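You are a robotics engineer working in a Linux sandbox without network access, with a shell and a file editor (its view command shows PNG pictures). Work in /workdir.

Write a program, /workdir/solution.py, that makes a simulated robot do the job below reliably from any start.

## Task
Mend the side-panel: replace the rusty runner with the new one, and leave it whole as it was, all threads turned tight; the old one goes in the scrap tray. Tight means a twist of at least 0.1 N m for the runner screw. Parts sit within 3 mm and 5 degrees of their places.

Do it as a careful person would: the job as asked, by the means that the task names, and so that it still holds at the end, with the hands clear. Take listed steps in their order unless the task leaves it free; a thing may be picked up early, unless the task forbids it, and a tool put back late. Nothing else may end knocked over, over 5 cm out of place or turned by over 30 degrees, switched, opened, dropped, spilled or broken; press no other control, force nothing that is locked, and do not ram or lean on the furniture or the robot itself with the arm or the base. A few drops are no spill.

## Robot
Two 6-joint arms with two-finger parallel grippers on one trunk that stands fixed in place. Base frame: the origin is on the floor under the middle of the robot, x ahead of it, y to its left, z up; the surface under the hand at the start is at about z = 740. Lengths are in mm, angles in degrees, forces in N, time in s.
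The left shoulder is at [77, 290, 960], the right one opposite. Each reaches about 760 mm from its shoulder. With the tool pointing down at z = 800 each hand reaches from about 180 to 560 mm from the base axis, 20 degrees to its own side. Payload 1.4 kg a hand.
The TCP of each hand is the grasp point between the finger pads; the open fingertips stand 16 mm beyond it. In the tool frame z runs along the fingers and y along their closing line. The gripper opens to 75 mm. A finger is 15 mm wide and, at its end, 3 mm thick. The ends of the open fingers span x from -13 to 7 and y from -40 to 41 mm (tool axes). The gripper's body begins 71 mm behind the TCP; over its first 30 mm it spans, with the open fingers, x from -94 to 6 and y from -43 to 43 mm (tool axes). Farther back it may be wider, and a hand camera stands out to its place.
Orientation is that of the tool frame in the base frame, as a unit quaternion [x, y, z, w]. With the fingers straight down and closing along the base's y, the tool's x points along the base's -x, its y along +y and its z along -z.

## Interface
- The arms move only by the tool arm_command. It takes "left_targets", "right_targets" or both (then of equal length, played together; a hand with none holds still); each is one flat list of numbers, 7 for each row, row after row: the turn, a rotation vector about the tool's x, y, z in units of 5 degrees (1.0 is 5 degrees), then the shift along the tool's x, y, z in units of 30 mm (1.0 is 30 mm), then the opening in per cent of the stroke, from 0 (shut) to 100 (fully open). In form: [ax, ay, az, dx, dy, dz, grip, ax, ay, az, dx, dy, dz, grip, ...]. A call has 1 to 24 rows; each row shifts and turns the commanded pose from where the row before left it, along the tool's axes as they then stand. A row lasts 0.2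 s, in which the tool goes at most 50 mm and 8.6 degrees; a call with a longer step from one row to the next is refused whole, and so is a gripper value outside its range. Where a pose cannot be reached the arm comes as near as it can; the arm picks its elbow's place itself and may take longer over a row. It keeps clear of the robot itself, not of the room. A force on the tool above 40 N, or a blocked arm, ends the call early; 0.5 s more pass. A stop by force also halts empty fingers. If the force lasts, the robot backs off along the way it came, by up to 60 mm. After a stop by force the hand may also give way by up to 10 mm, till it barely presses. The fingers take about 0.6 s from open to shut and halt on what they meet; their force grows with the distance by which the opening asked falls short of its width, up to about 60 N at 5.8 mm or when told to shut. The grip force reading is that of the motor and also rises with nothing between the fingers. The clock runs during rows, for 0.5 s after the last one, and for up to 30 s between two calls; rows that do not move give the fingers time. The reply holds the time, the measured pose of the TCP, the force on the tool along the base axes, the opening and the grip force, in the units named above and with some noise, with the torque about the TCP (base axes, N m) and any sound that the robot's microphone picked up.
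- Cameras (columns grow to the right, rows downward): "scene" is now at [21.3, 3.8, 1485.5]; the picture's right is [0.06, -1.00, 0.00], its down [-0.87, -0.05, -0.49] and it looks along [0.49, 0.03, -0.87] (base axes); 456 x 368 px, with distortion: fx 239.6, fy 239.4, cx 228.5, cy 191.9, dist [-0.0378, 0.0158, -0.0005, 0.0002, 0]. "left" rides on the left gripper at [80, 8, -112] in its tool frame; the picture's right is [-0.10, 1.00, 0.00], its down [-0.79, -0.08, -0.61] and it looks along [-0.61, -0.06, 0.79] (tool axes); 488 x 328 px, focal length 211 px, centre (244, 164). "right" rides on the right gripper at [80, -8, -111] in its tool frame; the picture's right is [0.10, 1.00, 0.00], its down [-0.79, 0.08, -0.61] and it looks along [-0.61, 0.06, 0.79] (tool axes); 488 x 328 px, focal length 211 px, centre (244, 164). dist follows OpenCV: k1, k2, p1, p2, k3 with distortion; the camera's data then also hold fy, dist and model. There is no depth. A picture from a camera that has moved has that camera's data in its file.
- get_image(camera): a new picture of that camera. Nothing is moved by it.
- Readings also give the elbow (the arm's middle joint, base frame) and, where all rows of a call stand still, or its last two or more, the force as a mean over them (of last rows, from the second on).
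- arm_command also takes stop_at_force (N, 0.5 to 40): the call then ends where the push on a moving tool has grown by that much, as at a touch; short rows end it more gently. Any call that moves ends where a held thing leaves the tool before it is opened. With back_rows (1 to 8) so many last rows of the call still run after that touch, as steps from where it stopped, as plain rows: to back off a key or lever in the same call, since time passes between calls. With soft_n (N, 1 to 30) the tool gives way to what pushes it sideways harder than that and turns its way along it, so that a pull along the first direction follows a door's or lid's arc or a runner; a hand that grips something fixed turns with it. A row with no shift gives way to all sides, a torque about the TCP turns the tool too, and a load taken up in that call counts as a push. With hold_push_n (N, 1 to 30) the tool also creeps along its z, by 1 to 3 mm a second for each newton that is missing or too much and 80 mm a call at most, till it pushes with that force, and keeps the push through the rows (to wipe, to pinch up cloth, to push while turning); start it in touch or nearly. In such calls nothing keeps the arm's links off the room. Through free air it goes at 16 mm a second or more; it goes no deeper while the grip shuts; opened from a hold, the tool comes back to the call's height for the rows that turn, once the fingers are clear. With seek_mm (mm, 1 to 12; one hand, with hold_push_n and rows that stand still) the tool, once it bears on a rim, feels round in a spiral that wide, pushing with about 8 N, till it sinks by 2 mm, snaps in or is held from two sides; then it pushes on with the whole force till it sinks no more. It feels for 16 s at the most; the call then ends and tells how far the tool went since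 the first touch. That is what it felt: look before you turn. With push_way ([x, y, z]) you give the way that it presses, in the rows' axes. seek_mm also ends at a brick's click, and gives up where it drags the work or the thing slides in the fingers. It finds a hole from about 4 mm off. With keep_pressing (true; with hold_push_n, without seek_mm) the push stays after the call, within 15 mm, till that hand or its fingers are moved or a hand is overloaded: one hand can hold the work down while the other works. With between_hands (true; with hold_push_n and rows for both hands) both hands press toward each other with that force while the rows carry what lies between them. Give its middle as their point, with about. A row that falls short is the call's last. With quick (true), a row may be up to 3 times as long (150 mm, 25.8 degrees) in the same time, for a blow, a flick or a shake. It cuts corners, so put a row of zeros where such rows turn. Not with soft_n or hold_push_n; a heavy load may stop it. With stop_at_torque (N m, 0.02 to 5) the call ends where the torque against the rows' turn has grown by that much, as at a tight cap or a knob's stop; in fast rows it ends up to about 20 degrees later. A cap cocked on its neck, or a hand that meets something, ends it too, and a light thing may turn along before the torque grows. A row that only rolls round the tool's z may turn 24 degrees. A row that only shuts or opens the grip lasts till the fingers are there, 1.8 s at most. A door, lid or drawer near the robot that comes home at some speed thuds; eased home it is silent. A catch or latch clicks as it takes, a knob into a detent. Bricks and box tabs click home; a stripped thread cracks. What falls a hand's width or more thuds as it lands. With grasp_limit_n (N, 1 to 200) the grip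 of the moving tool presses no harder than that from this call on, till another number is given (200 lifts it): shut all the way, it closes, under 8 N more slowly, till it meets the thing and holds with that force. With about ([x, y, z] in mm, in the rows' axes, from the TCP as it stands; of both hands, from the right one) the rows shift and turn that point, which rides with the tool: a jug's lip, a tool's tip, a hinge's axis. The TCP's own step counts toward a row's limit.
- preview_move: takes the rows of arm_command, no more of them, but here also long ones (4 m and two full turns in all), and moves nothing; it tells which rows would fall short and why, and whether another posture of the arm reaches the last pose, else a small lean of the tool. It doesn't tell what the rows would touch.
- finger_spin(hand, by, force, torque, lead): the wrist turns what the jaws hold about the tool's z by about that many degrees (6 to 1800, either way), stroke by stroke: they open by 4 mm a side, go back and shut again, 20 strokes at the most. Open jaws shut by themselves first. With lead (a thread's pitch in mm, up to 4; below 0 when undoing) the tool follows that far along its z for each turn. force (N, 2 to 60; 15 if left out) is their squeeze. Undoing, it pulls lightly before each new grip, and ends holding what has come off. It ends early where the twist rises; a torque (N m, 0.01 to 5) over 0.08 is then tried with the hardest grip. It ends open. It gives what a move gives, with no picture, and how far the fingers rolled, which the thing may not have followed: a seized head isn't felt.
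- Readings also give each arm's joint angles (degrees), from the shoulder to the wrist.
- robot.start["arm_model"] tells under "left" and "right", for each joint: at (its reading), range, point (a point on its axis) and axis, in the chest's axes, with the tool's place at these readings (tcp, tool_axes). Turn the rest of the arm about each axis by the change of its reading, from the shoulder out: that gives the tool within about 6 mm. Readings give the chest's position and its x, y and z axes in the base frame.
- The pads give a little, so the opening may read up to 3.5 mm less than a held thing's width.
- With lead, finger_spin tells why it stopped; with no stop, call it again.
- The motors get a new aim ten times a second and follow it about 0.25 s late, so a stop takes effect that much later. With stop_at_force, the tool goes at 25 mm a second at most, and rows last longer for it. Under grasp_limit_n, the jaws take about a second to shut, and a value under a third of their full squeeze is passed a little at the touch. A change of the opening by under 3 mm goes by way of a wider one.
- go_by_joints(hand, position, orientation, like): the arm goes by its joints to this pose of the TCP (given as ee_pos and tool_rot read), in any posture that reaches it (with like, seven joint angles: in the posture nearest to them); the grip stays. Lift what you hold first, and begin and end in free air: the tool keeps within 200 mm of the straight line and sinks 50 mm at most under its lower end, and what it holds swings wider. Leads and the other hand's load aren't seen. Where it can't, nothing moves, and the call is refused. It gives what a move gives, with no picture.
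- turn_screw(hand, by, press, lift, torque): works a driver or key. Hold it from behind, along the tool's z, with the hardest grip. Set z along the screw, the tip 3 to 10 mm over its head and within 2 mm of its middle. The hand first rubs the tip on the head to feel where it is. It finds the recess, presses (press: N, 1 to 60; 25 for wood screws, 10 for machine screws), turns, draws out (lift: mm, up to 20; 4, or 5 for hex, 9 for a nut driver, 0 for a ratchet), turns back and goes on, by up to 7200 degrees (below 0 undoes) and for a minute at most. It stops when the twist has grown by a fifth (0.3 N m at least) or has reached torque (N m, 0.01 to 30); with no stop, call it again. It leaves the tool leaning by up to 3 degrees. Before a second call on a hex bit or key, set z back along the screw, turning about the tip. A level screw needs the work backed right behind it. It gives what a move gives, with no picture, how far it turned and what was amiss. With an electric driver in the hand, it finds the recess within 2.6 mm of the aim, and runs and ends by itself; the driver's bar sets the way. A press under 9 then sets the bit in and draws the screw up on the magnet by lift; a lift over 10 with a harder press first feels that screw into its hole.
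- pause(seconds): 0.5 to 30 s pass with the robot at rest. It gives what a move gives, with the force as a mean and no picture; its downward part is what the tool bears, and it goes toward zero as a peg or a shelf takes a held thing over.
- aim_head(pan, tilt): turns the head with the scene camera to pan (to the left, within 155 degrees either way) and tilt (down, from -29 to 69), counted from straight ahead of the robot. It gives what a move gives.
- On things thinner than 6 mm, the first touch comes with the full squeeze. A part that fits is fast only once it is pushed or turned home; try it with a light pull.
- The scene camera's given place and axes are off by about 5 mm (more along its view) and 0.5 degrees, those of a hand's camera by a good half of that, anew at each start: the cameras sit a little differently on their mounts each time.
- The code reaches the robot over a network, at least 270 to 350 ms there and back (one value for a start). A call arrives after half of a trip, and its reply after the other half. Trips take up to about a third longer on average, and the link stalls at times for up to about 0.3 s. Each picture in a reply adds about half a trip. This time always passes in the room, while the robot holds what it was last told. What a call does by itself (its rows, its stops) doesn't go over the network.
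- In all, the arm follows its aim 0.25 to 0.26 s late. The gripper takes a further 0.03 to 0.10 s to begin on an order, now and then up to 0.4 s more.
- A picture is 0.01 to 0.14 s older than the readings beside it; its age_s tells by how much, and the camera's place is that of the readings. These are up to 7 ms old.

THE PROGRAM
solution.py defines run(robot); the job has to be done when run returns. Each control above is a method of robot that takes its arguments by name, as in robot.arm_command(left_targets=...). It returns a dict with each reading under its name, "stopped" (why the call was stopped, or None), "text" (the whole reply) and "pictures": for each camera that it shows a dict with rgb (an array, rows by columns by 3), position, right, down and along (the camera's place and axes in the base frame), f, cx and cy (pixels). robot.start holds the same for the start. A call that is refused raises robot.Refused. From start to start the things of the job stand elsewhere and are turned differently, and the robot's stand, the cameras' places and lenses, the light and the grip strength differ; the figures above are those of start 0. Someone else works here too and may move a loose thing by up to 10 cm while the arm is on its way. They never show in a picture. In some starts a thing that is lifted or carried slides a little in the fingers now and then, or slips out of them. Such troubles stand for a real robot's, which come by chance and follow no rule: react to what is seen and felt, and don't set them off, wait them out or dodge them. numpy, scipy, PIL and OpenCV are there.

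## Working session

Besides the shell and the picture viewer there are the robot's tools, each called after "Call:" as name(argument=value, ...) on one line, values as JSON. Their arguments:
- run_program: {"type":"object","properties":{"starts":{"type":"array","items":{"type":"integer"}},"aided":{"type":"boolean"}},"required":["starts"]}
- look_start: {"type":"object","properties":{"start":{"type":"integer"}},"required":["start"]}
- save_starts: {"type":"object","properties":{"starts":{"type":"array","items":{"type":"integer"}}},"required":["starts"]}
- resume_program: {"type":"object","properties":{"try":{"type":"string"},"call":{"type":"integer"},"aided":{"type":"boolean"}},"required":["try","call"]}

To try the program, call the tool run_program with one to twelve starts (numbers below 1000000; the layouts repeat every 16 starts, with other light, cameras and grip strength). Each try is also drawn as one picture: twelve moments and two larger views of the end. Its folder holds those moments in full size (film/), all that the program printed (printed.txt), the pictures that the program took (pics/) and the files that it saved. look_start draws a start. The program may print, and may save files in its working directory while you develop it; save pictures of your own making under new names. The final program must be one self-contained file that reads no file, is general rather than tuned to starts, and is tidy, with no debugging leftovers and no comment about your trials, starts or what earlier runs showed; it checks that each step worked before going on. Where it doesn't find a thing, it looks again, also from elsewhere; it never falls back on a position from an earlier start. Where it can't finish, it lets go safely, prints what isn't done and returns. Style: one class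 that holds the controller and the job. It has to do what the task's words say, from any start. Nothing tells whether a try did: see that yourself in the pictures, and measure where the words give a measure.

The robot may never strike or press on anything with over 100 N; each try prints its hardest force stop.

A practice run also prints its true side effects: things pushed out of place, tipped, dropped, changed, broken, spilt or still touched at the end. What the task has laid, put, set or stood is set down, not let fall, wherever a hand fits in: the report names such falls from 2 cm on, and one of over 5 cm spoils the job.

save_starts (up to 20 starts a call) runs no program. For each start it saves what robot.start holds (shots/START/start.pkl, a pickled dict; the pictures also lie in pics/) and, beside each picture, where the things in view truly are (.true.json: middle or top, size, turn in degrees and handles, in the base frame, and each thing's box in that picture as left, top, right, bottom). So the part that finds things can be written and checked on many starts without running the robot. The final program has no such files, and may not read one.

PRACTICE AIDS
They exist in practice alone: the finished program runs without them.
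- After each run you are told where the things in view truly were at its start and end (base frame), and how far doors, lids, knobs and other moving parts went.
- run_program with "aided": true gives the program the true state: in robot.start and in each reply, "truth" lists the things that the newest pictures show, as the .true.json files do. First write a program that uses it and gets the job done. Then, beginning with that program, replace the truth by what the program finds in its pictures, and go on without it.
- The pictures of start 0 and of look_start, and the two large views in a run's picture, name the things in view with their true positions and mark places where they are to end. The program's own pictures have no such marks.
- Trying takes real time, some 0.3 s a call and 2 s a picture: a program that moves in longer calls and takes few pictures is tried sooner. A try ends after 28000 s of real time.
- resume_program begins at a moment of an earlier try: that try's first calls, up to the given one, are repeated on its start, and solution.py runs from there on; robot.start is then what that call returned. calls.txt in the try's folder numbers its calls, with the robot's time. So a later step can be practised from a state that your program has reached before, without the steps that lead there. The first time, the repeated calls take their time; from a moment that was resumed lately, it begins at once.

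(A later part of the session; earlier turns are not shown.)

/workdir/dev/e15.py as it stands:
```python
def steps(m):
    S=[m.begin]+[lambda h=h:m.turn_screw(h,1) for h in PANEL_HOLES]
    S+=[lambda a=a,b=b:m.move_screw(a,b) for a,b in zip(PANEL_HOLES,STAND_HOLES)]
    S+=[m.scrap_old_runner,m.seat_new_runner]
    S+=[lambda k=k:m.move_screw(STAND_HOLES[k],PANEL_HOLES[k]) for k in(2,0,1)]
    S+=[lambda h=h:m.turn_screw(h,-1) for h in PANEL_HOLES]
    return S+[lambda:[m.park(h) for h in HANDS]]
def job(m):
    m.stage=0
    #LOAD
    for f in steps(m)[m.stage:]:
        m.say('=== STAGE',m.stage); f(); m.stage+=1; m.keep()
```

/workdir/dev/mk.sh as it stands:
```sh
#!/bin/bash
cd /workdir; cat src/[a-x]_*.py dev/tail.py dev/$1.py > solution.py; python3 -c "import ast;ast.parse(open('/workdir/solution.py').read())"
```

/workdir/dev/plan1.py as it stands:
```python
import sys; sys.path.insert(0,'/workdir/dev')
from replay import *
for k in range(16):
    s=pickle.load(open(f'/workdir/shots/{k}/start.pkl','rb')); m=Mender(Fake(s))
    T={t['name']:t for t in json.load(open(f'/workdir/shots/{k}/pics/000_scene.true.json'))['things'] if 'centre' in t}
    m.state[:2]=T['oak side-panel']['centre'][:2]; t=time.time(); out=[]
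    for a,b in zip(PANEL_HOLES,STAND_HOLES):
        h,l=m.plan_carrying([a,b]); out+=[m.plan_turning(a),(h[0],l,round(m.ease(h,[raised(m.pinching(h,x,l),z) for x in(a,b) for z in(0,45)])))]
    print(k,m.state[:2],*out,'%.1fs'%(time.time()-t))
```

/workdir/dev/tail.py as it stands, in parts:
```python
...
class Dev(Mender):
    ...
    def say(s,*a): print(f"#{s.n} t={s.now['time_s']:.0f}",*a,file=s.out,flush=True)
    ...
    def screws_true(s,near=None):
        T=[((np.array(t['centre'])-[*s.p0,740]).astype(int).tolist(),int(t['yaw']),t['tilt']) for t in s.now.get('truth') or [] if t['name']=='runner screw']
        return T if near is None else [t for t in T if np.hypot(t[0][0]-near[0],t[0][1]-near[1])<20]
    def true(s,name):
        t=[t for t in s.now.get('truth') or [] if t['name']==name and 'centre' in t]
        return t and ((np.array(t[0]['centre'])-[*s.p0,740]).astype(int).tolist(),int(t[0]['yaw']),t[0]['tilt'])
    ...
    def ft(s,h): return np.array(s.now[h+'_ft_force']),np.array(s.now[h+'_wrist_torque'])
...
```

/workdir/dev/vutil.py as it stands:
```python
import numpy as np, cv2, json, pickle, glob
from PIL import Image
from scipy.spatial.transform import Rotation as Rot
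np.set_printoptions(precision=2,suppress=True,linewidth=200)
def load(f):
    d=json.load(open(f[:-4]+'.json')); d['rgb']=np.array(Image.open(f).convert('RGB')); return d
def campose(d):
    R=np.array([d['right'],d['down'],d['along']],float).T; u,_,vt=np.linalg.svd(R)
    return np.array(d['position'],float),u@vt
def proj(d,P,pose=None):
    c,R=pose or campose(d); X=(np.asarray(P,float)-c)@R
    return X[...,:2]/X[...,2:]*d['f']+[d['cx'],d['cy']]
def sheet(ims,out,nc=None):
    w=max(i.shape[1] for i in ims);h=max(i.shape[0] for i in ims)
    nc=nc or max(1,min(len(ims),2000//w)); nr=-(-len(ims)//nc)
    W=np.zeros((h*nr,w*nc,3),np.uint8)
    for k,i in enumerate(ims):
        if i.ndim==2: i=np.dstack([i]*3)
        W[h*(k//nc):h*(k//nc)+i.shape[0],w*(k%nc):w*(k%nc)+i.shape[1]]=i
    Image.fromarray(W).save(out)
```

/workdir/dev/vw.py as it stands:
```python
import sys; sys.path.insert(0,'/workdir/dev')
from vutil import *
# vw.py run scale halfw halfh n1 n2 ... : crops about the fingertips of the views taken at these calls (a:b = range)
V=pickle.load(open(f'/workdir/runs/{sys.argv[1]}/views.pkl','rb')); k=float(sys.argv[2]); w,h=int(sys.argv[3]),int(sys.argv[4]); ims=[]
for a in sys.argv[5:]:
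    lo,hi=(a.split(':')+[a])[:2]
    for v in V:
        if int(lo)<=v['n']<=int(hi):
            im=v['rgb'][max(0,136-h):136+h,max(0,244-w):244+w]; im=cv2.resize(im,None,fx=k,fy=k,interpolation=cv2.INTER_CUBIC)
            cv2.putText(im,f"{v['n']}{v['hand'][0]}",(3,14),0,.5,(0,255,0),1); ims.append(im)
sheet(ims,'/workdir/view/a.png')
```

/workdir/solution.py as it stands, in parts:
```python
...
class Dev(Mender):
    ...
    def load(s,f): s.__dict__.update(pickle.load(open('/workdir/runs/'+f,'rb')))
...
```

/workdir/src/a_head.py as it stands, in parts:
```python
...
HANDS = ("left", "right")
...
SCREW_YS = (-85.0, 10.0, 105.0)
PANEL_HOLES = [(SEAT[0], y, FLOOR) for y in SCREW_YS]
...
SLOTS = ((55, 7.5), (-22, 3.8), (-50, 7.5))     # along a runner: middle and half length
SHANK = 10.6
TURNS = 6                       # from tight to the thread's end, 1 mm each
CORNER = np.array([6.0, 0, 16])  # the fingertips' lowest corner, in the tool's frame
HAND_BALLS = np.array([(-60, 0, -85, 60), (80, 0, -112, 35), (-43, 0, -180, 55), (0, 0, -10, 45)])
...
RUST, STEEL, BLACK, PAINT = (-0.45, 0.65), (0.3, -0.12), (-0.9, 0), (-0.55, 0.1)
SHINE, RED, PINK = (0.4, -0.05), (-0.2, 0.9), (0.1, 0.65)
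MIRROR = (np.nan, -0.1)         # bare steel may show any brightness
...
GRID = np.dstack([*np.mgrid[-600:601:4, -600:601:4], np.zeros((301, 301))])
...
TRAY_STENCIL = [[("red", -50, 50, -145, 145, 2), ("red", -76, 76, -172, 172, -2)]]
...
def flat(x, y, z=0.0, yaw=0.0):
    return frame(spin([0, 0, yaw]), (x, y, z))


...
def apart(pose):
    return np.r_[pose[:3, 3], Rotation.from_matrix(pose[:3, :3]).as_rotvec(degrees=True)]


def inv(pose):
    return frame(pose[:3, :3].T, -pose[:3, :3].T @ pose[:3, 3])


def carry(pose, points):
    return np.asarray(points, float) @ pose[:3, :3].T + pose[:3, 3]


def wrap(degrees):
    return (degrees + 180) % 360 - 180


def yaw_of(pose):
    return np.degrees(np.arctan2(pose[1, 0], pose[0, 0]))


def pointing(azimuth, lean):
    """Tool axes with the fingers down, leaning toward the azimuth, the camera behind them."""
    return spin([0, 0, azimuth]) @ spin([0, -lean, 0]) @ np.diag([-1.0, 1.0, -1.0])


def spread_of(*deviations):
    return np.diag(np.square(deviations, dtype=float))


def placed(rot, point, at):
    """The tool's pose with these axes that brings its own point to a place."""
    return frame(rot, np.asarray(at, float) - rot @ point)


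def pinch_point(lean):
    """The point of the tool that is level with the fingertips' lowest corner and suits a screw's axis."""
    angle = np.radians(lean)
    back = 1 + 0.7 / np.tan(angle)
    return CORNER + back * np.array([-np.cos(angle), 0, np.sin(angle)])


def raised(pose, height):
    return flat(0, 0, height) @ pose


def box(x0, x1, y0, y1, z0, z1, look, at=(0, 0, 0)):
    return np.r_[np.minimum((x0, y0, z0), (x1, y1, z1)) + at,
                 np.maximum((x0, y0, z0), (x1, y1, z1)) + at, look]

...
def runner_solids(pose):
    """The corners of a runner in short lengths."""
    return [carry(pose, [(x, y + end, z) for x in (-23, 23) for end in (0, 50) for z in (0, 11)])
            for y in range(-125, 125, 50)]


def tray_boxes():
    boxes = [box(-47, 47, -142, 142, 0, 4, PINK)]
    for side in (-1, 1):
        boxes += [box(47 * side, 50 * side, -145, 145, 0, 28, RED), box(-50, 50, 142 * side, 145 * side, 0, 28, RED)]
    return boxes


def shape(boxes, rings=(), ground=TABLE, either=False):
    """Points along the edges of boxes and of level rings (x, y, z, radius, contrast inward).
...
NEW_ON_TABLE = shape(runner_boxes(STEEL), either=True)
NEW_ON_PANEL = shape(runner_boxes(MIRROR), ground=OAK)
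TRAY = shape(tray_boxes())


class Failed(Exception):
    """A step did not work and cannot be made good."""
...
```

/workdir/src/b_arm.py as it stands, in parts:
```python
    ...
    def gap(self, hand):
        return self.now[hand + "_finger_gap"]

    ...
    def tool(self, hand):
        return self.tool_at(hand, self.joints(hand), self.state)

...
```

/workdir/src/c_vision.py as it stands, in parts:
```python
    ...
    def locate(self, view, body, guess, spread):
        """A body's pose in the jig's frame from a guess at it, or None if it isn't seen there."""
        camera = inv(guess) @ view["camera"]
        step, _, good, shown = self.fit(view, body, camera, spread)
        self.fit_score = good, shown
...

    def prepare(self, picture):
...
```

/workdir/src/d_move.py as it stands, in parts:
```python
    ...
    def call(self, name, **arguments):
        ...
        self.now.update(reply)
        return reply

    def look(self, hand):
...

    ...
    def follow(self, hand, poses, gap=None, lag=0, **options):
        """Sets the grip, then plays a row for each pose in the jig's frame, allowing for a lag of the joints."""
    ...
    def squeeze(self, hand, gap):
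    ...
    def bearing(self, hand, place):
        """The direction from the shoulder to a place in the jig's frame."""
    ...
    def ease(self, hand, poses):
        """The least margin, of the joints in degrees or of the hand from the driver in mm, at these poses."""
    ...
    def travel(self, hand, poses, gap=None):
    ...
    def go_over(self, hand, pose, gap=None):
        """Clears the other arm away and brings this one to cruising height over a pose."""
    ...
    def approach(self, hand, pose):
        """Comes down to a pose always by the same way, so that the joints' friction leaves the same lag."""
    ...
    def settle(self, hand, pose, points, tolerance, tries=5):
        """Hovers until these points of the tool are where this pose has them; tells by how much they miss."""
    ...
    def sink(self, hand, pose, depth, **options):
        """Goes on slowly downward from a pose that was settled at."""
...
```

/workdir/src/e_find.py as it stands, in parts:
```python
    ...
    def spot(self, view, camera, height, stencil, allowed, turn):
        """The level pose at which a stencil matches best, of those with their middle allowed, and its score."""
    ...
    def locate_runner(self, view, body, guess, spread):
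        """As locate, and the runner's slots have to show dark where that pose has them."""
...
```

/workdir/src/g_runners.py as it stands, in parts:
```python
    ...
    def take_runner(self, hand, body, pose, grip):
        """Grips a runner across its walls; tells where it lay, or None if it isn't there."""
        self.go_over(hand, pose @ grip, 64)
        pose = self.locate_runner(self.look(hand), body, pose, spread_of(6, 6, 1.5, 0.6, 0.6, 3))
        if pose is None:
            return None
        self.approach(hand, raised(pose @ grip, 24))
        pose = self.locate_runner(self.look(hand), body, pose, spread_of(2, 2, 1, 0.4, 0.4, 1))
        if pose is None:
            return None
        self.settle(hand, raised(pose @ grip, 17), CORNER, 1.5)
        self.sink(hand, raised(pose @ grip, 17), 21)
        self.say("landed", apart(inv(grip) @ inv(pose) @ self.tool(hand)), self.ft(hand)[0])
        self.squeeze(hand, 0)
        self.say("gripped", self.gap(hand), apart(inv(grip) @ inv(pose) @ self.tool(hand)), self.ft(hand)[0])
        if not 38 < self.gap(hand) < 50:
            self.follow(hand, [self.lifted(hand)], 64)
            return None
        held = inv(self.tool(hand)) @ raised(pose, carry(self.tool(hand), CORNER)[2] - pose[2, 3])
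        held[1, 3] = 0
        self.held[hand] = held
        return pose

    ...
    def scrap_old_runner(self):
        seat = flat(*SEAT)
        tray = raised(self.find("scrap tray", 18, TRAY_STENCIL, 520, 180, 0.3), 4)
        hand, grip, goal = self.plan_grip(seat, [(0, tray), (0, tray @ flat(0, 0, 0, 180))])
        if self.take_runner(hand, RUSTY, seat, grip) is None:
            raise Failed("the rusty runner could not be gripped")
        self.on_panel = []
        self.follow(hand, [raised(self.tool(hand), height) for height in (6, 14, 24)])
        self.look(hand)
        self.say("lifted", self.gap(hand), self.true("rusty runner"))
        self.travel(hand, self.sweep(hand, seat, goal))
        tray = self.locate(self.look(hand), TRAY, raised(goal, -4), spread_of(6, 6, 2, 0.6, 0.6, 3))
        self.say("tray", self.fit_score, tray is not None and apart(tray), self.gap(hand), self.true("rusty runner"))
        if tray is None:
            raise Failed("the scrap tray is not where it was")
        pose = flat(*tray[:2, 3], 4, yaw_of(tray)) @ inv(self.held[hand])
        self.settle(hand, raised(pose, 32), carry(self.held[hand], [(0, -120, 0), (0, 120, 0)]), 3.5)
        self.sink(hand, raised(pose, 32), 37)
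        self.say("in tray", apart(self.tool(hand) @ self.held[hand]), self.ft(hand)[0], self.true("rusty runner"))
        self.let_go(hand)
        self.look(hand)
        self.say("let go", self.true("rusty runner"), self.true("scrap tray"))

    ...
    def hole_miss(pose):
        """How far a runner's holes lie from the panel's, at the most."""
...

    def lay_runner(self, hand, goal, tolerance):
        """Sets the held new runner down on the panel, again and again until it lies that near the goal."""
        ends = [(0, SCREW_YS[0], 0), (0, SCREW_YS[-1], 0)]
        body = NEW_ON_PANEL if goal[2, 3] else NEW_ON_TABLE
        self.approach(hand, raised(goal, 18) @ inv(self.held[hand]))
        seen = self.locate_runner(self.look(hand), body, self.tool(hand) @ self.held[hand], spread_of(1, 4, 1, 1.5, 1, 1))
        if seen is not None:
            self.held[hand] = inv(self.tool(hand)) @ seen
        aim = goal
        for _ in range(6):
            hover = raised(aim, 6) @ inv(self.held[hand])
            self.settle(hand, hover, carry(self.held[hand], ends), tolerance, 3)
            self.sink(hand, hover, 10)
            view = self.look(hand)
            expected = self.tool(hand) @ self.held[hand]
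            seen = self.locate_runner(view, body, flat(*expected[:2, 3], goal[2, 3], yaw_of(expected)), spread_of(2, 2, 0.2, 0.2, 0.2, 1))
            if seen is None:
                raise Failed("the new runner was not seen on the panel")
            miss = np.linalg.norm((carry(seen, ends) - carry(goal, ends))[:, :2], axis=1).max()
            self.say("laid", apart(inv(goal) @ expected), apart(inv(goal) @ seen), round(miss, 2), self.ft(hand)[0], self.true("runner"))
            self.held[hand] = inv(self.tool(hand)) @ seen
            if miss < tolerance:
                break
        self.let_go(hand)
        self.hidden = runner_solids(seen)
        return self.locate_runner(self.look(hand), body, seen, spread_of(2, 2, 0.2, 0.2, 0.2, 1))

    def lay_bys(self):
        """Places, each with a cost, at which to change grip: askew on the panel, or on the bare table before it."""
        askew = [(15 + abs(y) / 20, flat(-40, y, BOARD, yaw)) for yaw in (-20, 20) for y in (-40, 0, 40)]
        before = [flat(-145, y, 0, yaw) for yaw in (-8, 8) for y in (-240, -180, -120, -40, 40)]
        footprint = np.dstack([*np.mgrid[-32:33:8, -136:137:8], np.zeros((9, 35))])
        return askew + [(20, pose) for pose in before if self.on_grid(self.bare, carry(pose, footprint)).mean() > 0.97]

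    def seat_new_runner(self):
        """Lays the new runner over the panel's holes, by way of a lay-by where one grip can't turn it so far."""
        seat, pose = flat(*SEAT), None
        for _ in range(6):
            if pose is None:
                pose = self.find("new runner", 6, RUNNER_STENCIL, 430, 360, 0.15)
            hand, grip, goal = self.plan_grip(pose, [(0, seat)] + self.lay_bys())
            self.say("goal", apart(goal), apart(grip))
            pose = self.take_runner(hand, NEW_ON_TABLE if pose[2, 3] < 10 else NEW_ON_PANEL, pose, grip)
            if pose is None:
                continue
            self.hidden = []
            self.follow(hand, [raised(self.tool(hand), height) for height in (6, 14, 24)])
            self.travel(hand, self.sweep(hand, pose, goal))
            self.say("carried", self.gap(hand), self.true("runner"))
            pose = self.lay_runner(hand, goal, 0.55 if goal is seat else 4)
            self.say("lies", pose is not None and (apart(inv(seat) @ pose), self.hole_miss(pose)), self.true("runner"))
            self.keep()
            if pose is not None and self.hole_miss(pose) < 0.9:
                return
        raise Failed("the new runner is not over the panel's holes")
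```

```bash
cd /workdir; python3 - <<'E'
import re
def sub(f,a,b):
    s=open(f).read(); assert s.count(a)==1,(f,a,s.count(a)); open(f,'w').write(s.replace(a,b))
H='src/a_head.py'
sub(H,'''def pinch_point(lean):
    """The point of the tool that is level with the fingertips' lowest corner and suits a screw's axis."""
    angle = np.radians(lean)
    back = 1 + 0.7 / np.tan(angle)
''','''def pinch_point(lean, out=0.0):
    """The point of the tool, level with the fingertips' lowest corner, for a screw whose head is so far above."""
    angle = np.radians(lean)
    back = min(6, (1.2 + out / 2) / np.tan(angle))
''')
sub(H,'''SHANK = 10.6
''','''SHANK = 10.6
PROUD = 4.3                     # how far a screw stands out of the stand
''')
sub(H,'''def raised(pose, height):
    return flat(0, 0, height) @ pose
''','''def raised(pose, height):
    return flat(0, 0, height) @ pose


def level(pose, height):
    return flat(*pose[:2, 3], height, yaw_of(pose))
''')
s=open(H).read()
s=re.sub(r'def tray_boxes.*?\n\n\n','',s,flags=re.S,count=1).replace('TRAY = shape(tray_boxes())\n','')
s=s.replace('SHINE, RED, PINK = (0.4, -0.05), (-0.2, 0.9), (0.1, 0.65)','SHINE = (0.4, -0.05)')
open(H,'w').write(s)
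E
cat > src/f_screws.py <<'E'

    # ------------------------------------------------------------------ screws

    def pinching(self, hand, hole, lean, turn=0, out=0.0):
        """The pose with the fingertips on the surface, either side of a hole."""
        return placed(pointing(self.bearing(hand, hole) + turn, lean), pinch_point(lean, out), hole)

    def plan_turning(self, hole):
        """The hand, its lean and the half stroke that turn the screw in a hole soonest."""
        for least, half, lean in product((8, 0), (100, 85, 70, 55, 40, 25), (14, 18, 23, 28)):
            margins = {hand: self.ease(hand, [self.pinching(hand, hole, lean, turn) for turn in (-half, 0, half)])
                       for hand in HANDS}
            if max(margins.values()) > least:
                return max(margins, key=margins.get), lean, half
        raise Failed("a screw is out of reach")

    def plan_carrying(self, holes):
        """The hand and the one lean with which it reaches all these holes; a held screw keeps its tilt."""
        plans = []
        for hand, lean in product(HANDS, range(14, 42, 3)):
            poses = [raised(self.pinching(hand, hole, lean), height) for hole in holes for height in (0, 45)]
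            plans.append((min(self.ease(hand, poses), 6) - lean / 10, hand, lean))
        return max(plans)[1:]

    def straddle(self, hand, pose, point, height=0):
        """Brings the open fingers down on either side of a screw, onto the surface or to a height over it."""
        if np.linalg.norm(apart(inv(pose) @ self.tool(hand))) > 25:
            self.go_over(hand, pose, 20)
        self.approach(hand, raised(pose, 22))
        self.look(hand)
        self.settle(hand, raised(pose, 13), point, 1.2)
        self.sink(hand, raised(pose, 13), 13 - height if height else 16)

    def has_screw(self, hand):
        return 8.2 < self.gap(hand) < 11.5

    def turn_screw(self, hole, way, turns):
        """Turns a screw with the fingertips, out (way 1) or in (-1), by so many turns or until it is tight."""
        hand, lean, half = self.plan_turning(hole)
        self.say("turning", hand, lean, half)
        turned, fix, ready, misses = 0.0, np.zeros(3), False, 0
        while turned < turns * 360:
            out = self.screws[hole]
            point, first = pinch_point(lean, out), self.pinching(hand, hole, lean, -way * half, out)
            if not ready:
                self.straddle(hand, first, point)
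            angle = min(2 * half, turns * 360 - turned + 15)
            stroke = [raised(self.pinching(hand, hole, lean, way * (turn - half), out), -6)
                      for turn in np.linspace(0, angle, int(angle / 25) + 2)]
            before = self.tool(hand)
            watch = {"stop_at_torque": 0.2} if way < 0 else {}
            stopped = self.follow(hand, stroke[1:], 0, quick=True, **watch)
            done = wrap(way * yaw_of(self.tool(hand) @ inv(before)) - half) + half
            twist = -way * self.now[hand + "_wrist_torque"][2]
            ready = self.has_screw(hand)
            if ready:
                turned += done
                self.screws[hole] = float(np.clip(out + way * done / 360, 0, TURNS))
            else:
                misses += 1
            self.say("stroke", round(turned), twist, self.gap(hand), self.ft(hand)[0], self.screws_true(hole))
            if way < 0 and ready and (stopped or twist > 0.14):
                pose = self.tool(hand)
                for turn in (-10, -20, -30, -45):
                    self.follow(hand, [flat(*hole[:2], -6, turn) @ flat(*-np.array(hole[:2])) @ pose])
                    self.say("  more", self.gap(hand), self.ft(hand)[1], yaw_of(self.tool(hand) @ inv(pose)), self.screws_true(hole))
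                break
            if misses > 5:
                raise Failed("the fingers keep losing a screw's head")
            if turned >= turns * 360:
                break
            back = [pose for pose in stroke[::-1] if way * wrap(yaw_of(self.tool(hand) @ inv(pose))) > 5] or stroke[:1]
            back = stroke[:max(1, round(done / angle * (len(stroke) - 1)))][::-1]
            stopped = self.follow(hand, [flat(*fix * (k + 1) / len(back)) @ pose for k, pose in enumerate(back)], 20, quick=True)
            miss = carry(self.tool(hand), point) - hole
            fix[:2] -= 0.3 * miss[:2]
            along = miss @ flat(0, 0, 0, yaw_of(first))[:3, 0]
            ready = ready and not stopped and miss[2] < 1.2 + self.screws[hole] / 2 and abs(along) < 4.5
            self.say("   back", miss, round(along, 1), fix, ready)
        self.squeeze(hand, 20)

    def take_screw(self, hand, lean, hole):
        """Draws a loose screw out of its hole; gives the pose of its tip in the tool's frame, or None if it holds."""
        out = self.screws[hole]
        for _ in range(3):
            self.straddle(hand, self.pinching(hand, hole, lean, 0, 2), pinch_point(lean, 2), out - 2)
            self.squeeze(hand, 0)
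            if self.has_screw(hand):
                break
            self.squeeze(hand, 20)
        else:
            raise Failed("a screw could not be gripped")
        self.look(hand)
        pose = self.tool(hand)
        self.say("pinch", carry(pose, pinch_point(lean, 2)) - hole, self.gap(hand), self.ft(hand)[0], self.screws_true(hole))
        self.follow(hand, [raised(pose, height) for height in (5, 10, 15, 20, 25)])
        self.say("pulled", self.tool(hand)[2, 3] - pose[2, 3], self.gap(hand), self.ft(hand)[0], self.screws_true(hole))
        if self.tool(hand)[2, 3] - pose[2, 3] < 6 and self.now[hand + "_ft_force"][2] < -3.5:
            self.follow(hand, [raised(pose, height) for height in (20, 15, 10, 5, 0, -4)])
            self.squeeze(hand, 20)
            return None
        self.follow(hand, [raised(pose, height) for height in (30, 36)])
        self.say("lifted", self.gap(hand), self.ft(hand)[0], self.screws_true(hole))
        if not self.has_screw(hand):
            raise Failed("a screw did not stay in the fingers")
        del self.screws[hole]
        return inv(pose) @ flat(hole[0], hole[1], hole[2] + out - SHANK, self.bearing(hand, hole))

    def put_screw(self, hand, tip, hole):
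        """Feels the held screw into a hole and lets it go there."""
        pose, point = flat(*hole, self.bearing(hand, hole)) @ inv(tip), tip[:3, 3]
        self.go_over(hand, pose)
        self.approach(hand, raised(pose, 16))
        self.look(hand)
        self.approach(hand, raised(pose, 5))
        self.look(hand)
        for attempt in range(19):
            angle, radius = 2.4 * attempt, 0.55 * np.sqrt(attempt)
            hover = flat(radius * np.cos(angle), radius * np.sin(angle), 5) @ pose
            if np.linalg.norm((carry(self.tool(hand), point) - carry(hover, point))[:2]) > 0.4 or attempt:
                self.settle(hand, hover, point, 0.5, 3)
            before = carry(self.tool(hand), point) - hole
            self.sink(hand, hover, 15)
            after = carry(self.tool(hand), point) - hole
            self.say("peck", attempt, before, after, self.gap(hand), self.ft(hand)[0], self.screws_true(hole))
            if not self.has_screw(hand):
                raise Failed("a screw slipped out of the fingers")
            if after[2] < -2.8:
                break
        else:
            raise Failed("a screw did not find its hole")
        self.follow(hand, [], 20)
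        self.screws[hole] = TURNS if hole in PANEL_HOLES else PROUD
        self.follow(hand, [raised(self.tool(hand), height) for height in (10, 25)])
        self.say("let go", self.screws_true(hole), self.true("runner"))

    def move_screw(self, source, target):
        hand, lean = self.plan_carrying([source, target])
        self.say("move", hand, lean)
        for _ in range(7):
            tip = self.take_screw(hand, lean, source)
            if tip is not None:
                return self.put_screw(hand, tip, target)
            self.turn_screw(source, 1, 1)
        raise Failed("a screw does not come out")
E
python3 - <<'E'
import re
def sub(f,a,b):
    s=open(f).read(); assert s.count(a)==1,(f,a,s.count(a)); open(f,'w').write(s.replace(a,b))
sub('/workdir/src/f_screws.py','''            back = [pose for pose in stroke[::-1] if way * wrap(yaw_of(self.tool(hand) @ inv(pose))) > 5] or stroke[:1]
''','')
G='/workdir/src/g_runners.py'
s=open(G).read()
a=s.index('        tray = self.locate(self.look(hand), TRAY'); b=s.index('        self.settle(hand, raised(pose, 32)')
s=s[:a]+'''        self.look(hand)
        view = self.prepare(self.call("get_image", camera="scene")["pictures"]["scene"])
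        again = self.spot(view, self.from_base @ view["given"], 18, TRAY_STENCIL, np.linalg.norm(GRID - tray[:3, 3], axis=2) < 150, 180)
        self.say("tray again", again[1], apart(again[0]), self.gap(hand), self.true("rusty runner"))
        pose = goal @ inv(self.held[hand])
'''+s[b:]
a=s.index('    def lay_runner'); b=s.index('    def lay_bys')
s=s[:a]+'''    def runner_at(self, hand, guess):
        """Looks for the new runner where it should lie; gives its pose or None."""
        self.hidden = runner_solids(guess)
        body = NEW_ON_PANEL if guess[2, 3] > 10 else NEW_ON_TABLE
        return self.locate_runner(self.look(hand), body, guess, spread_of(2, 2, 0.1, 0.1, 0.1, 1))

    def lay_runner(self, hand, goal, tolerance):
        """Sets the held new runner down, again and again until it lies that near the goal; gives its pose or None."""
        ends = [(0, SCREW_YS[0], 0), (0, SCREW_YS[-1], 0)]
        body = NEW_ON_PANEL if goal[2, 3] else NEW_ON_TABLE
        self.approach(hand, raised(goal, 18) @ inv(self.held[hand]))
        seen = self.locate_runner(self.look(hand), body, self.tool(hand) @ self.held[hand], spread_of(1, 4, 0.3, 0.2, 0.3, 0.5))
        if seen is not None:
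            self.held[hand] = inv(self.tool(hand)) @ seen
        for attempt in range(5):
            hover = raised(goal, 7) @ inv(self.held[hand])
            self.settle(hand, hover, carry(self.held[hand], ends), tolerance, 3)
            self.sink(hand, hover, 12)
            seen = level(self.tool(hand) @ self.held.pop(hand), goal[2, 3])
            self.say("laid", apart(inv(goal) @ seen), self.ft(hand)[0], self.true("runner"))
            self.squeeze(hand, 54)
            seen = self.runner_at(hand, seen)
            if seen is None:
                break
            miss = np.linalg.norm((carry(seen, ends) - carry(goal, ends))[:, :2], axis=1).max()
            self.say("  lies", apart(inv(goal) @ seen), round(miss, 2), carry(self.tool(hand), CORNER), self.true("runner"))
            if miss < tolerance or attempt == 4:
                break
            self.squeeze(hand, 0)
            seen = self.runner_at(hand, seen)
            if seen is None:
                break
            self.held[hand], self.hidden = inv(self.tool(hand)) @ seen, []
        self.follow(hand, [raised(self.tool(hand), height) for height in (8, 20, 40, 60)], 60)
        if seen is not None:
            for turn in (0, 40, -40):
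                self.travel(hand, [raised(self.pinching(hand, PANEL_HOLES[1], 14, turn), 60)])
                again = self.runner_at(hand, seen)
                self.say("  from above", again is not None and apart(inv(goal) @ again))
        return seen

'''+s[b:]
s=s.replace("0.55 if goal is seat else 4","0.7 if goal is seat else 4").replace("self.hole_miss(pose) < 0.9","self.hole_miss(pose) < 1.2")
open(G,'w').write(s)
sub('/workdir/dev/e15.py','m.turn_screw(h,1)','m.turn_screw(h,1,6.06)')
sub('/workdir/dev/e15.py','m.turn_screw(h,-1)','m.turn_screw(h,-1,8)')
E
cd /workdir; python3 dev/plan1.py; grep -n "" runs/017_start32/calls.txt | sed -n '1,4p;175,182p' | cut -c1-150
```

```text
0 [440. -20.] ('right', 14, 100) ('l', 20, 10) ('left', 14, 100) ('l', 14, 31) ('left', 14, 100) ('l', 14, 46) 1.1s
1 [440. -20.] ('right', 14, 100) ('l', 20, 10) ('right', 14, 100) ('l', 14, 31) ('left', 14, 100) ('l', 14, 46) 1.1s
2 [490. -20.] ('right', 14, 100) ('l', 29, 14) ('right', 14, 100) ('l', 14, 11) ('left', 14, 100) ('l', 14, 31) 1.3s
3 [440. -20.] ('right', 14, 100) ('l', 20, 10) ('right', 14, 100) ('l', 14, 31) ('left', 14, 100) ('l', 14, 46) 1.0s
4 [440.  30.] ('right', 14, 100) ('l', 14, 16) ('right', 14, 100) ('l', 14, 43) ('left', 14, 100) ('l', 14, 48) 1.2s
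5 [490. -70.] ('right', 14, 100) ('r', 35, 14) ('right', 14, 100) ('l', 20, 8) ('left', 14, 100) ('l', 14, 25) 1.2s
6 [490. -70.] ('right', 14, 100) ('r', 35, 14) ('right', 14, 100) ('l', 20, 8) ('left', 14, 100) ('l', 14, 25) 1.2s
7 [440.  80.] ('left', 14, 100) ('l', 14, 33) ('left', 14, 100) ('l', 14, 47) ('left', 14, 100) ('l', 14, 48) 1.4s
8 [440.  30.] ('right', 14, 100) ('l', 14, 16) ('left', 14, 100) ('l', 14, 43) ('left', 14, 100) ('l', 14, 48) 1.3s
9 [440. -20.] ('right', 14, 100) ('l', 20, 10) ('right', 14, 100) ('l', 14, 31) ('left', 14, 100) ('l', 14, 46) 1.0s
10 [540.  80.] ('right', 28, 55) ('l', 23, 13) ('left', 14, 100) ('l', 14, 17) ('left', 14, 100) ('l', 14, 10) 2.2s
11 [490. -70.] ('right', 14, 100) ('r', 35, 14) ('right', 14, 100) ('l', 20, 8) ('left', 14, 100) ('l', 14, 25) 1.1s
12 [440. -20.] ('right', 14, 100) ('l', 20, 10) ('right', 14, 100) ('l', 14, 31) ('left', 14, 100) ('l', 14, 46) 0.9s
13 [540. -70.] ('right', 14, 100) ('r', 41, 9) ('right', 18, 70) ('l', 29, 9) ('left', 28, 70) ('l', 20, 13) 2.2s
14 [490. -70.] ('right', 14, 100) ('r', 35, 14) ('right', 14, 100) ('l', 20, 8) ('left', 14, 100) ('l', 14, 25) 1.5s
15 [ 440. -120.] ('right', 14, 100) ('r', 17, 7) ('right', 14, 100) ('l', 20, 8) ('left', 14, 100) ('l', 14, 30) 1.0s
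1:1 2.5 s arm_command
2:2 2.8 s get_image
3:3 9.8 s arm_command
4:4 10.1 s get_image
175:175 440.2 s arm_command
176:176 441.9 s arm_command
177:177 442.1 s get_image
178:178 445.4 s arm_command
179:179 445.7 s get_image
180:180 455.5 s arm_command
181:181 455.8 s get_image
182:182 458.8 s arm_command
```

```bash
cd /workdir; cat > dev/rs.sh <<'E'
#!/bin/bash
# rs.sh run/keepN.pkl [extra code]: dev build that resumes from a snapshot
cd /workdir; dev/mk.sh e15; python3 - "$1" "$2" <<'P'
import sys
s=open('/workdir/solution.py').read().replace('#LOAD',f"m.load('{sys.argv[1]}'); {sys.argv[2] or 'pass'}"); open('/workdir/solution.py','w').write(s)
P
E
chmod +x dev/rs.sh; dev/rs.sh 017_start32/keep177.pkl "m.screws={h:PROUD for h in m.screws}"; tail -5 solution.py
```

```text
def job(m):
    m.stage=0
    m.load('017_start32/keep177.pkl'); m.screws={h:PROUD for h in m.screws}
    for f in steps(m)[m.stage:]:
        m.say('=== STAGE',m.stage); f(); m.stage+=1; m.keep()
```

Call:
resume_program(try="017_start32", call=177, aided=true)

```text
start 32: the program ran to its end; ended at 666 s after 99 calls; force stops 0; side effects: none; picture: runs/018_start32/film.png
truly, at the start (base frame, mm): runner middle [450.0, -258.0, 746.0], turned 176.0 degrees; runner screw middle [415.0, 85.0, 765.0], turned -90.0 degrees; runner screw middle [415.0, -10.0, 765.0], turned -90.0 degrees; rusty runner middle [415.0, -20.0, 773.0], turned -90.0 degrees; scrap tray top [433.0, 336.0, 744.0], turned 6.0 degrees; cross screwdriver middle [394.0, -402.0, 755.0], turned -34.0 degrees; scrap tray middle [433.0, 336.0, 754.0], turned 6.0 degrees; oak side-panel middle [440.0, -20.0, 766.0], turned -90.0 degrees; electric cross screwdriver middle [591.0, -21.0, 899.0],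 turned -111.0 degrees; way bar (green end pushed in: it drives in; red: o middle [595.0, -23.0, 848.0], slid to -5.0 (shut -5.0, open 5.0); electric cross screwdriver shaft middle [590.0, -21.0, 795.0], turned to -0.0 degrees (shut 0.0, open 360.0); tool block middle [590.0, -21.0, 775.0], turned -111.0 degrees
truly, at the end (base frame, mm): runner middle [415.0, -19.0, 775.0], turned -89.0 degrees; rusty runner middle [430.0, 336.0, 750.0], turned 6.0 degrees; oak side-panel middle [440.0, -20.0, 766.0], turned -90.0 degrees; electric cross screwdriver shaft middle [590.0, -21.0, 795.0], turned to -0.0 degrees (shut 0.0, open 360.0); electric cross screwdriver middle [591.0, -21.0, 899.0], turned -111.0 degrees; tool block middle [590.0, -21.0, 775.0], turned -111.0 degrees; cross screwdriver middle [394.0, -402.0, 755.0], turned -34.0 degrees; scrap tray middle [433.0, 336.0, 754.0], turned 6.0 degrees
truly, parts that move: way bar (green end pushed in: it drives in; red: o slides from -5 (shut) to 5 (open) mm: -5 at the start, -5 to -5 on the way, -5 at the end; electric cross screwdriver shaft turns from 0 (shut) to 360 (open) degrees: -0 at the start, -0 to -0 on the way, -0 at the end
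FAILED the new runner is not over the panel's holes
real s 353
```

```bash
cd /workdir; cut -c1-220 runs/018_start32/out.txt | head -70
```

```text
#177 t=442 === STAGE 8
#179 t=445 new runner 0.65436906 [   7.89 -232.42    0.     -0.     -0.    -92.  ]
#179 t=445 plan (7.333333333333333, 'right')
#179 t=445 goal [-25.    0.   27.3   0.    0.    0. ] [   0.      3.13   16.8  -122.05  122.05   10.68]
#181 t=454 runner 78/166 [0.9  0.75 0.92] [ 4.55  3.16  2.07 -0.02  0.19 -2.28]
#183 t=457 runner 108/222 [1.19 0.61 0.8 ] [ 0.38 -1.03 -0.65  0.23 -0.13  0.27]
#184 t=460   settled 1 0.38
#185 t=462 landed [ 0.79  0.11  2.98 -0.01 -0.09 -0.07] [ 0.  -0.5  4.2]
#186 t=464 gripped 44.2 [ 0.39  0.24  3.51 -0.12 -0.2  -0.07] [-1.1  1.   3.5]
#187 t=466 sweep 19.6
#188 t=470 carried 44.2 ([-26, -2, 79], -90, 1)
#190 t=472 runner 35/76 [0.99 0.48 0.61] [-0.38  1.09  0.02  0.01 -0.01  0.15]
#193 t=481   settled 3 0.84
#194 t=482 laid [-0.63  0.28  0.    0.    0.   -0.08] [-0.3  0.2  4.3] ([-26, -1, 35], -90, 1)
#196 t=484 runner 40/104 [0.92 0.45 0.59] [ 0.8   0.4   0.01  0.01  0.   -0.26]
#196 t=484   lies [ 0.17  0.68  0.01  0.01  0.   -0.34] 1.04 [-20.69   0.64  29.24] ([-25, -1, 34], -90, 0)
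#198 t=486 runner 36/78 [0.95 0.46 0.65] [ 0.26 -0.22  0.    0.   -0.    0.57]
#200 t=492   settled 2 0.47
#201 t=494 laid [-0.29  0.27  0.    0.    0.    0.07] [-0.6 -0.3  3.2] ([-25, -1, 34], -90, 0)
#203 t=495 runner 40/107 [0.91 0.48 0.63] [ 0.56  0.19  0.01  0.01  0.   -0.47]
#203 t=495   lies [ 0.27  0.46  0.01  0.01  0.   -0.4 ] 1.1 [-21.59   0.84  28.99] ([-25, -1, 34], -90, 0)
#205 t=498 runner 35/77 [0.95 0.48 0.59] [ 0.07 -0.46  0.    0.   -0.    0.59]
#208 t=506   settled 3 0.7
#209 t=508 laid [ 0.1  -0.52  0.    0.    0.    0.05] [-0.4  0.8  3.6] ([-25, -2, 34], -90, 1)
#211 t=509 runner 43/104 [0.94 0.48 0.62] [ 0.11  0.29  0.01  0.01  0.   -0.39]
#211 t=509   lies [ 0.2  -0.23  0.01  0.01  0.   -0.34] 0.86 [-21.34   0.08  28.97] ([-25, -2, 34], -90, 0)
#213 t=512 runner 35/77 [0.94 0.45 0.61] [ 0.12 -0.09  0.    0.   -0.    0.47]
#215 t=517   settled 2 0.59
#216 t=519 laid [ 2.35 -0.14  0.    0.    0.    0.29] [-0.5  0.   2.4] ([-23, -2, 35], -90, 0)
#218 t=520 runner 36/101 [0.89 0.44 0.57] [-0.06  0.81  0.01  0.01  0.   -0.47]
#218 t=520   lies [ 2.29  0.67  0.01  0.01  0.   -0.18] 2.69 [-22.08   0.7   28.81] ([-23, -2, 35], -90, 0)
#220 t=523 runner 32/77 [0.97 0.49 0.61] [-0.43 -0.13  0.    0.01 -0.    0.45]
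#223 t=531   settled 3 2.74
#224 t=533 laid [-0.03 -1.01  0.    0.    0.   -0.02] [-1.3  0.5  1.4] ([-25, -3, 35], -90, 0)
#226 t=534 runner 41/107 [0.95 0.55 0.57] [ 0.08 -0.47  0.01  0.01  0.   -0.25]
#226 t=534   lies [ 0.05 -1.48  0.01  0.01  0.   -0.27] 1.58 [-22.15  -0.52  28.81] ([-25, -3, 34], -90, 0)
#229 t=539 runner 77/186 [0.12 0.31 0.51] [ 2.45  0.01 -0.01  0.01  0.01  0.04]
#229 t=539   from above [ 2.5  -1.49 -0.01  0.01  0.01 -0.23]
#231 t=542 runner 60/151 [0.94 0.84 0.81] [-0.37  0.12  0.   -0.01 -0.01  0.46]
#231 t=542   from above [-0.31 -1.36  0.01 -0.   -0.    0.2 ]
#233 t=546 no runner (np.float64(98.3965609973028), 294)
#233 t=546   from above False
#233 t=546 lies (array([ 0.05, -1.48,  0.01,  0.01,  0.  , -0.27]), np.float64(1.580873096388267)) ([-25, -3, 34], -90, 0)
#233 t=546 KEEP
#233 t=546 plan (7.333333333333333, 'left')
#233 t=546 goal [-25.    0.   27.3   0.    0.    0. ] [  0.    -3.13  16.8  122.05 122.05 -10.68]
#236 t=557 runner 71/163 [0.92 0.93 1.08] [ 0.39 -0.4   3.04  0.08  0.26  0.61]
#238 t=560 runner 86/160 [0.94 1.09 1.32] [-0.39  0.76  0.97  0.22  0.06 -0.27]
#239 t=564   settled 1 1.11
#240 t=566 landed [-1.05 -0.44 -0.15 -0.16 -0.27  0.06] [ 0.2 -0.5 -0.1]
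#241 t=568 gripped 44.2 [-0.21 -0.76  2.23 -0.17 -0.26 -0.1 ] [ 1.5 -0.4  2.9]
#242 t=569 sweep 20.0
#243 t=572 carried 44.2 ([-29, -1, 61], -90, 2)
#245 t=574 runner 43/83 [0.85 1.26 1.38] [-0.01 -2.33  0.13  0.02  0.03 -0.26]
#248 t=582   settled 3 0.6
#249 t=584 laid [-0.52  0.38  0.    0.    0.   -0.04] [ 0.9 -1.2  0.5] ([-25, 0, 34], -90, 1)
#251 t=585 runner 46/113 [0.88 1.35 1.39] [ 0.75 -0.64  0.03 -0.02  0.01  0.52]
#251 t=585   lies [ 0.24 -0.26  0.03 -0.02  0.01  0.48] 0.98 [-20.67   0.45  28.7 ] ([-25, 0, 33], -90, 0)
#253 t=588 runner 41/85 [0.84 1.28 1.42] [-0.43 -0.39  0.02 -0.02  0.   -0.74]
#256 t=596   settled 3 1.47
#257 t=598 laid [-0.92  0.76  0.    0.    0.    0.22] [0.8 0.  5.1] ([-25, 1, 35], -89, 0)
#259 t=599 no runner (np.float64(37.2629507715251), 125)
#260 t=602 lies False ([-25, 1, 35], -89, 0)
#260 t=602 KEEP
#262 t=606 new runner 0.49906766 [-8. -4.  0.  0.  0.  0.]
#262 t=606 plan (np.float64(-297.6666666666667), 'left')
#262 t=606 goal [-25.    0.   27.3   0.    0.    0. ] [  0.    -3.13  16.8  122.05 122.05 -10.68]
#264 t=616 runner 139/291 [-0.01  0.03 -0.1 ] [-17.05 -17.31   1.6   -0.21   0.25   0.84]
#266 t=622 new runner 0.5009783 [-8. -4.  0.  0.  0.  0.]
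#266 t=622 plan (np.float64(-297.6666666666667), 'left')
```

```bash
cd /workdir; python3 dev/vw.py 018_start32 2 244 164 181:183 229:238 264:264; ls runs/018_start32/pics | head -30; ls runs/018_start32/film
```

```text
217_left.json
217_left.png
219_scene.json
219_scene.png
221_right.json
221_right.png
223_right.json
223_right.png
231_right.json
231_right.png
237_right.json
237_right.png
239_right.json
239_right.png
245_right.json
245_right.png
247_right.json
247_right.png
253_right.json
253_right.png
255_right.json
255_right.png
260_right.json
260_right.png
263_right.json
263_right.png
269_right.json
269_right.png
272_right.json
272_right.png
00_0s.png
01_34s.png
02_73s.png
03_97s.png
04_126s.png
05_178s.png
06_232s.png
07_330s.png
08_411s.png
09_495s.png
10_640s.png
11_666s.png
```

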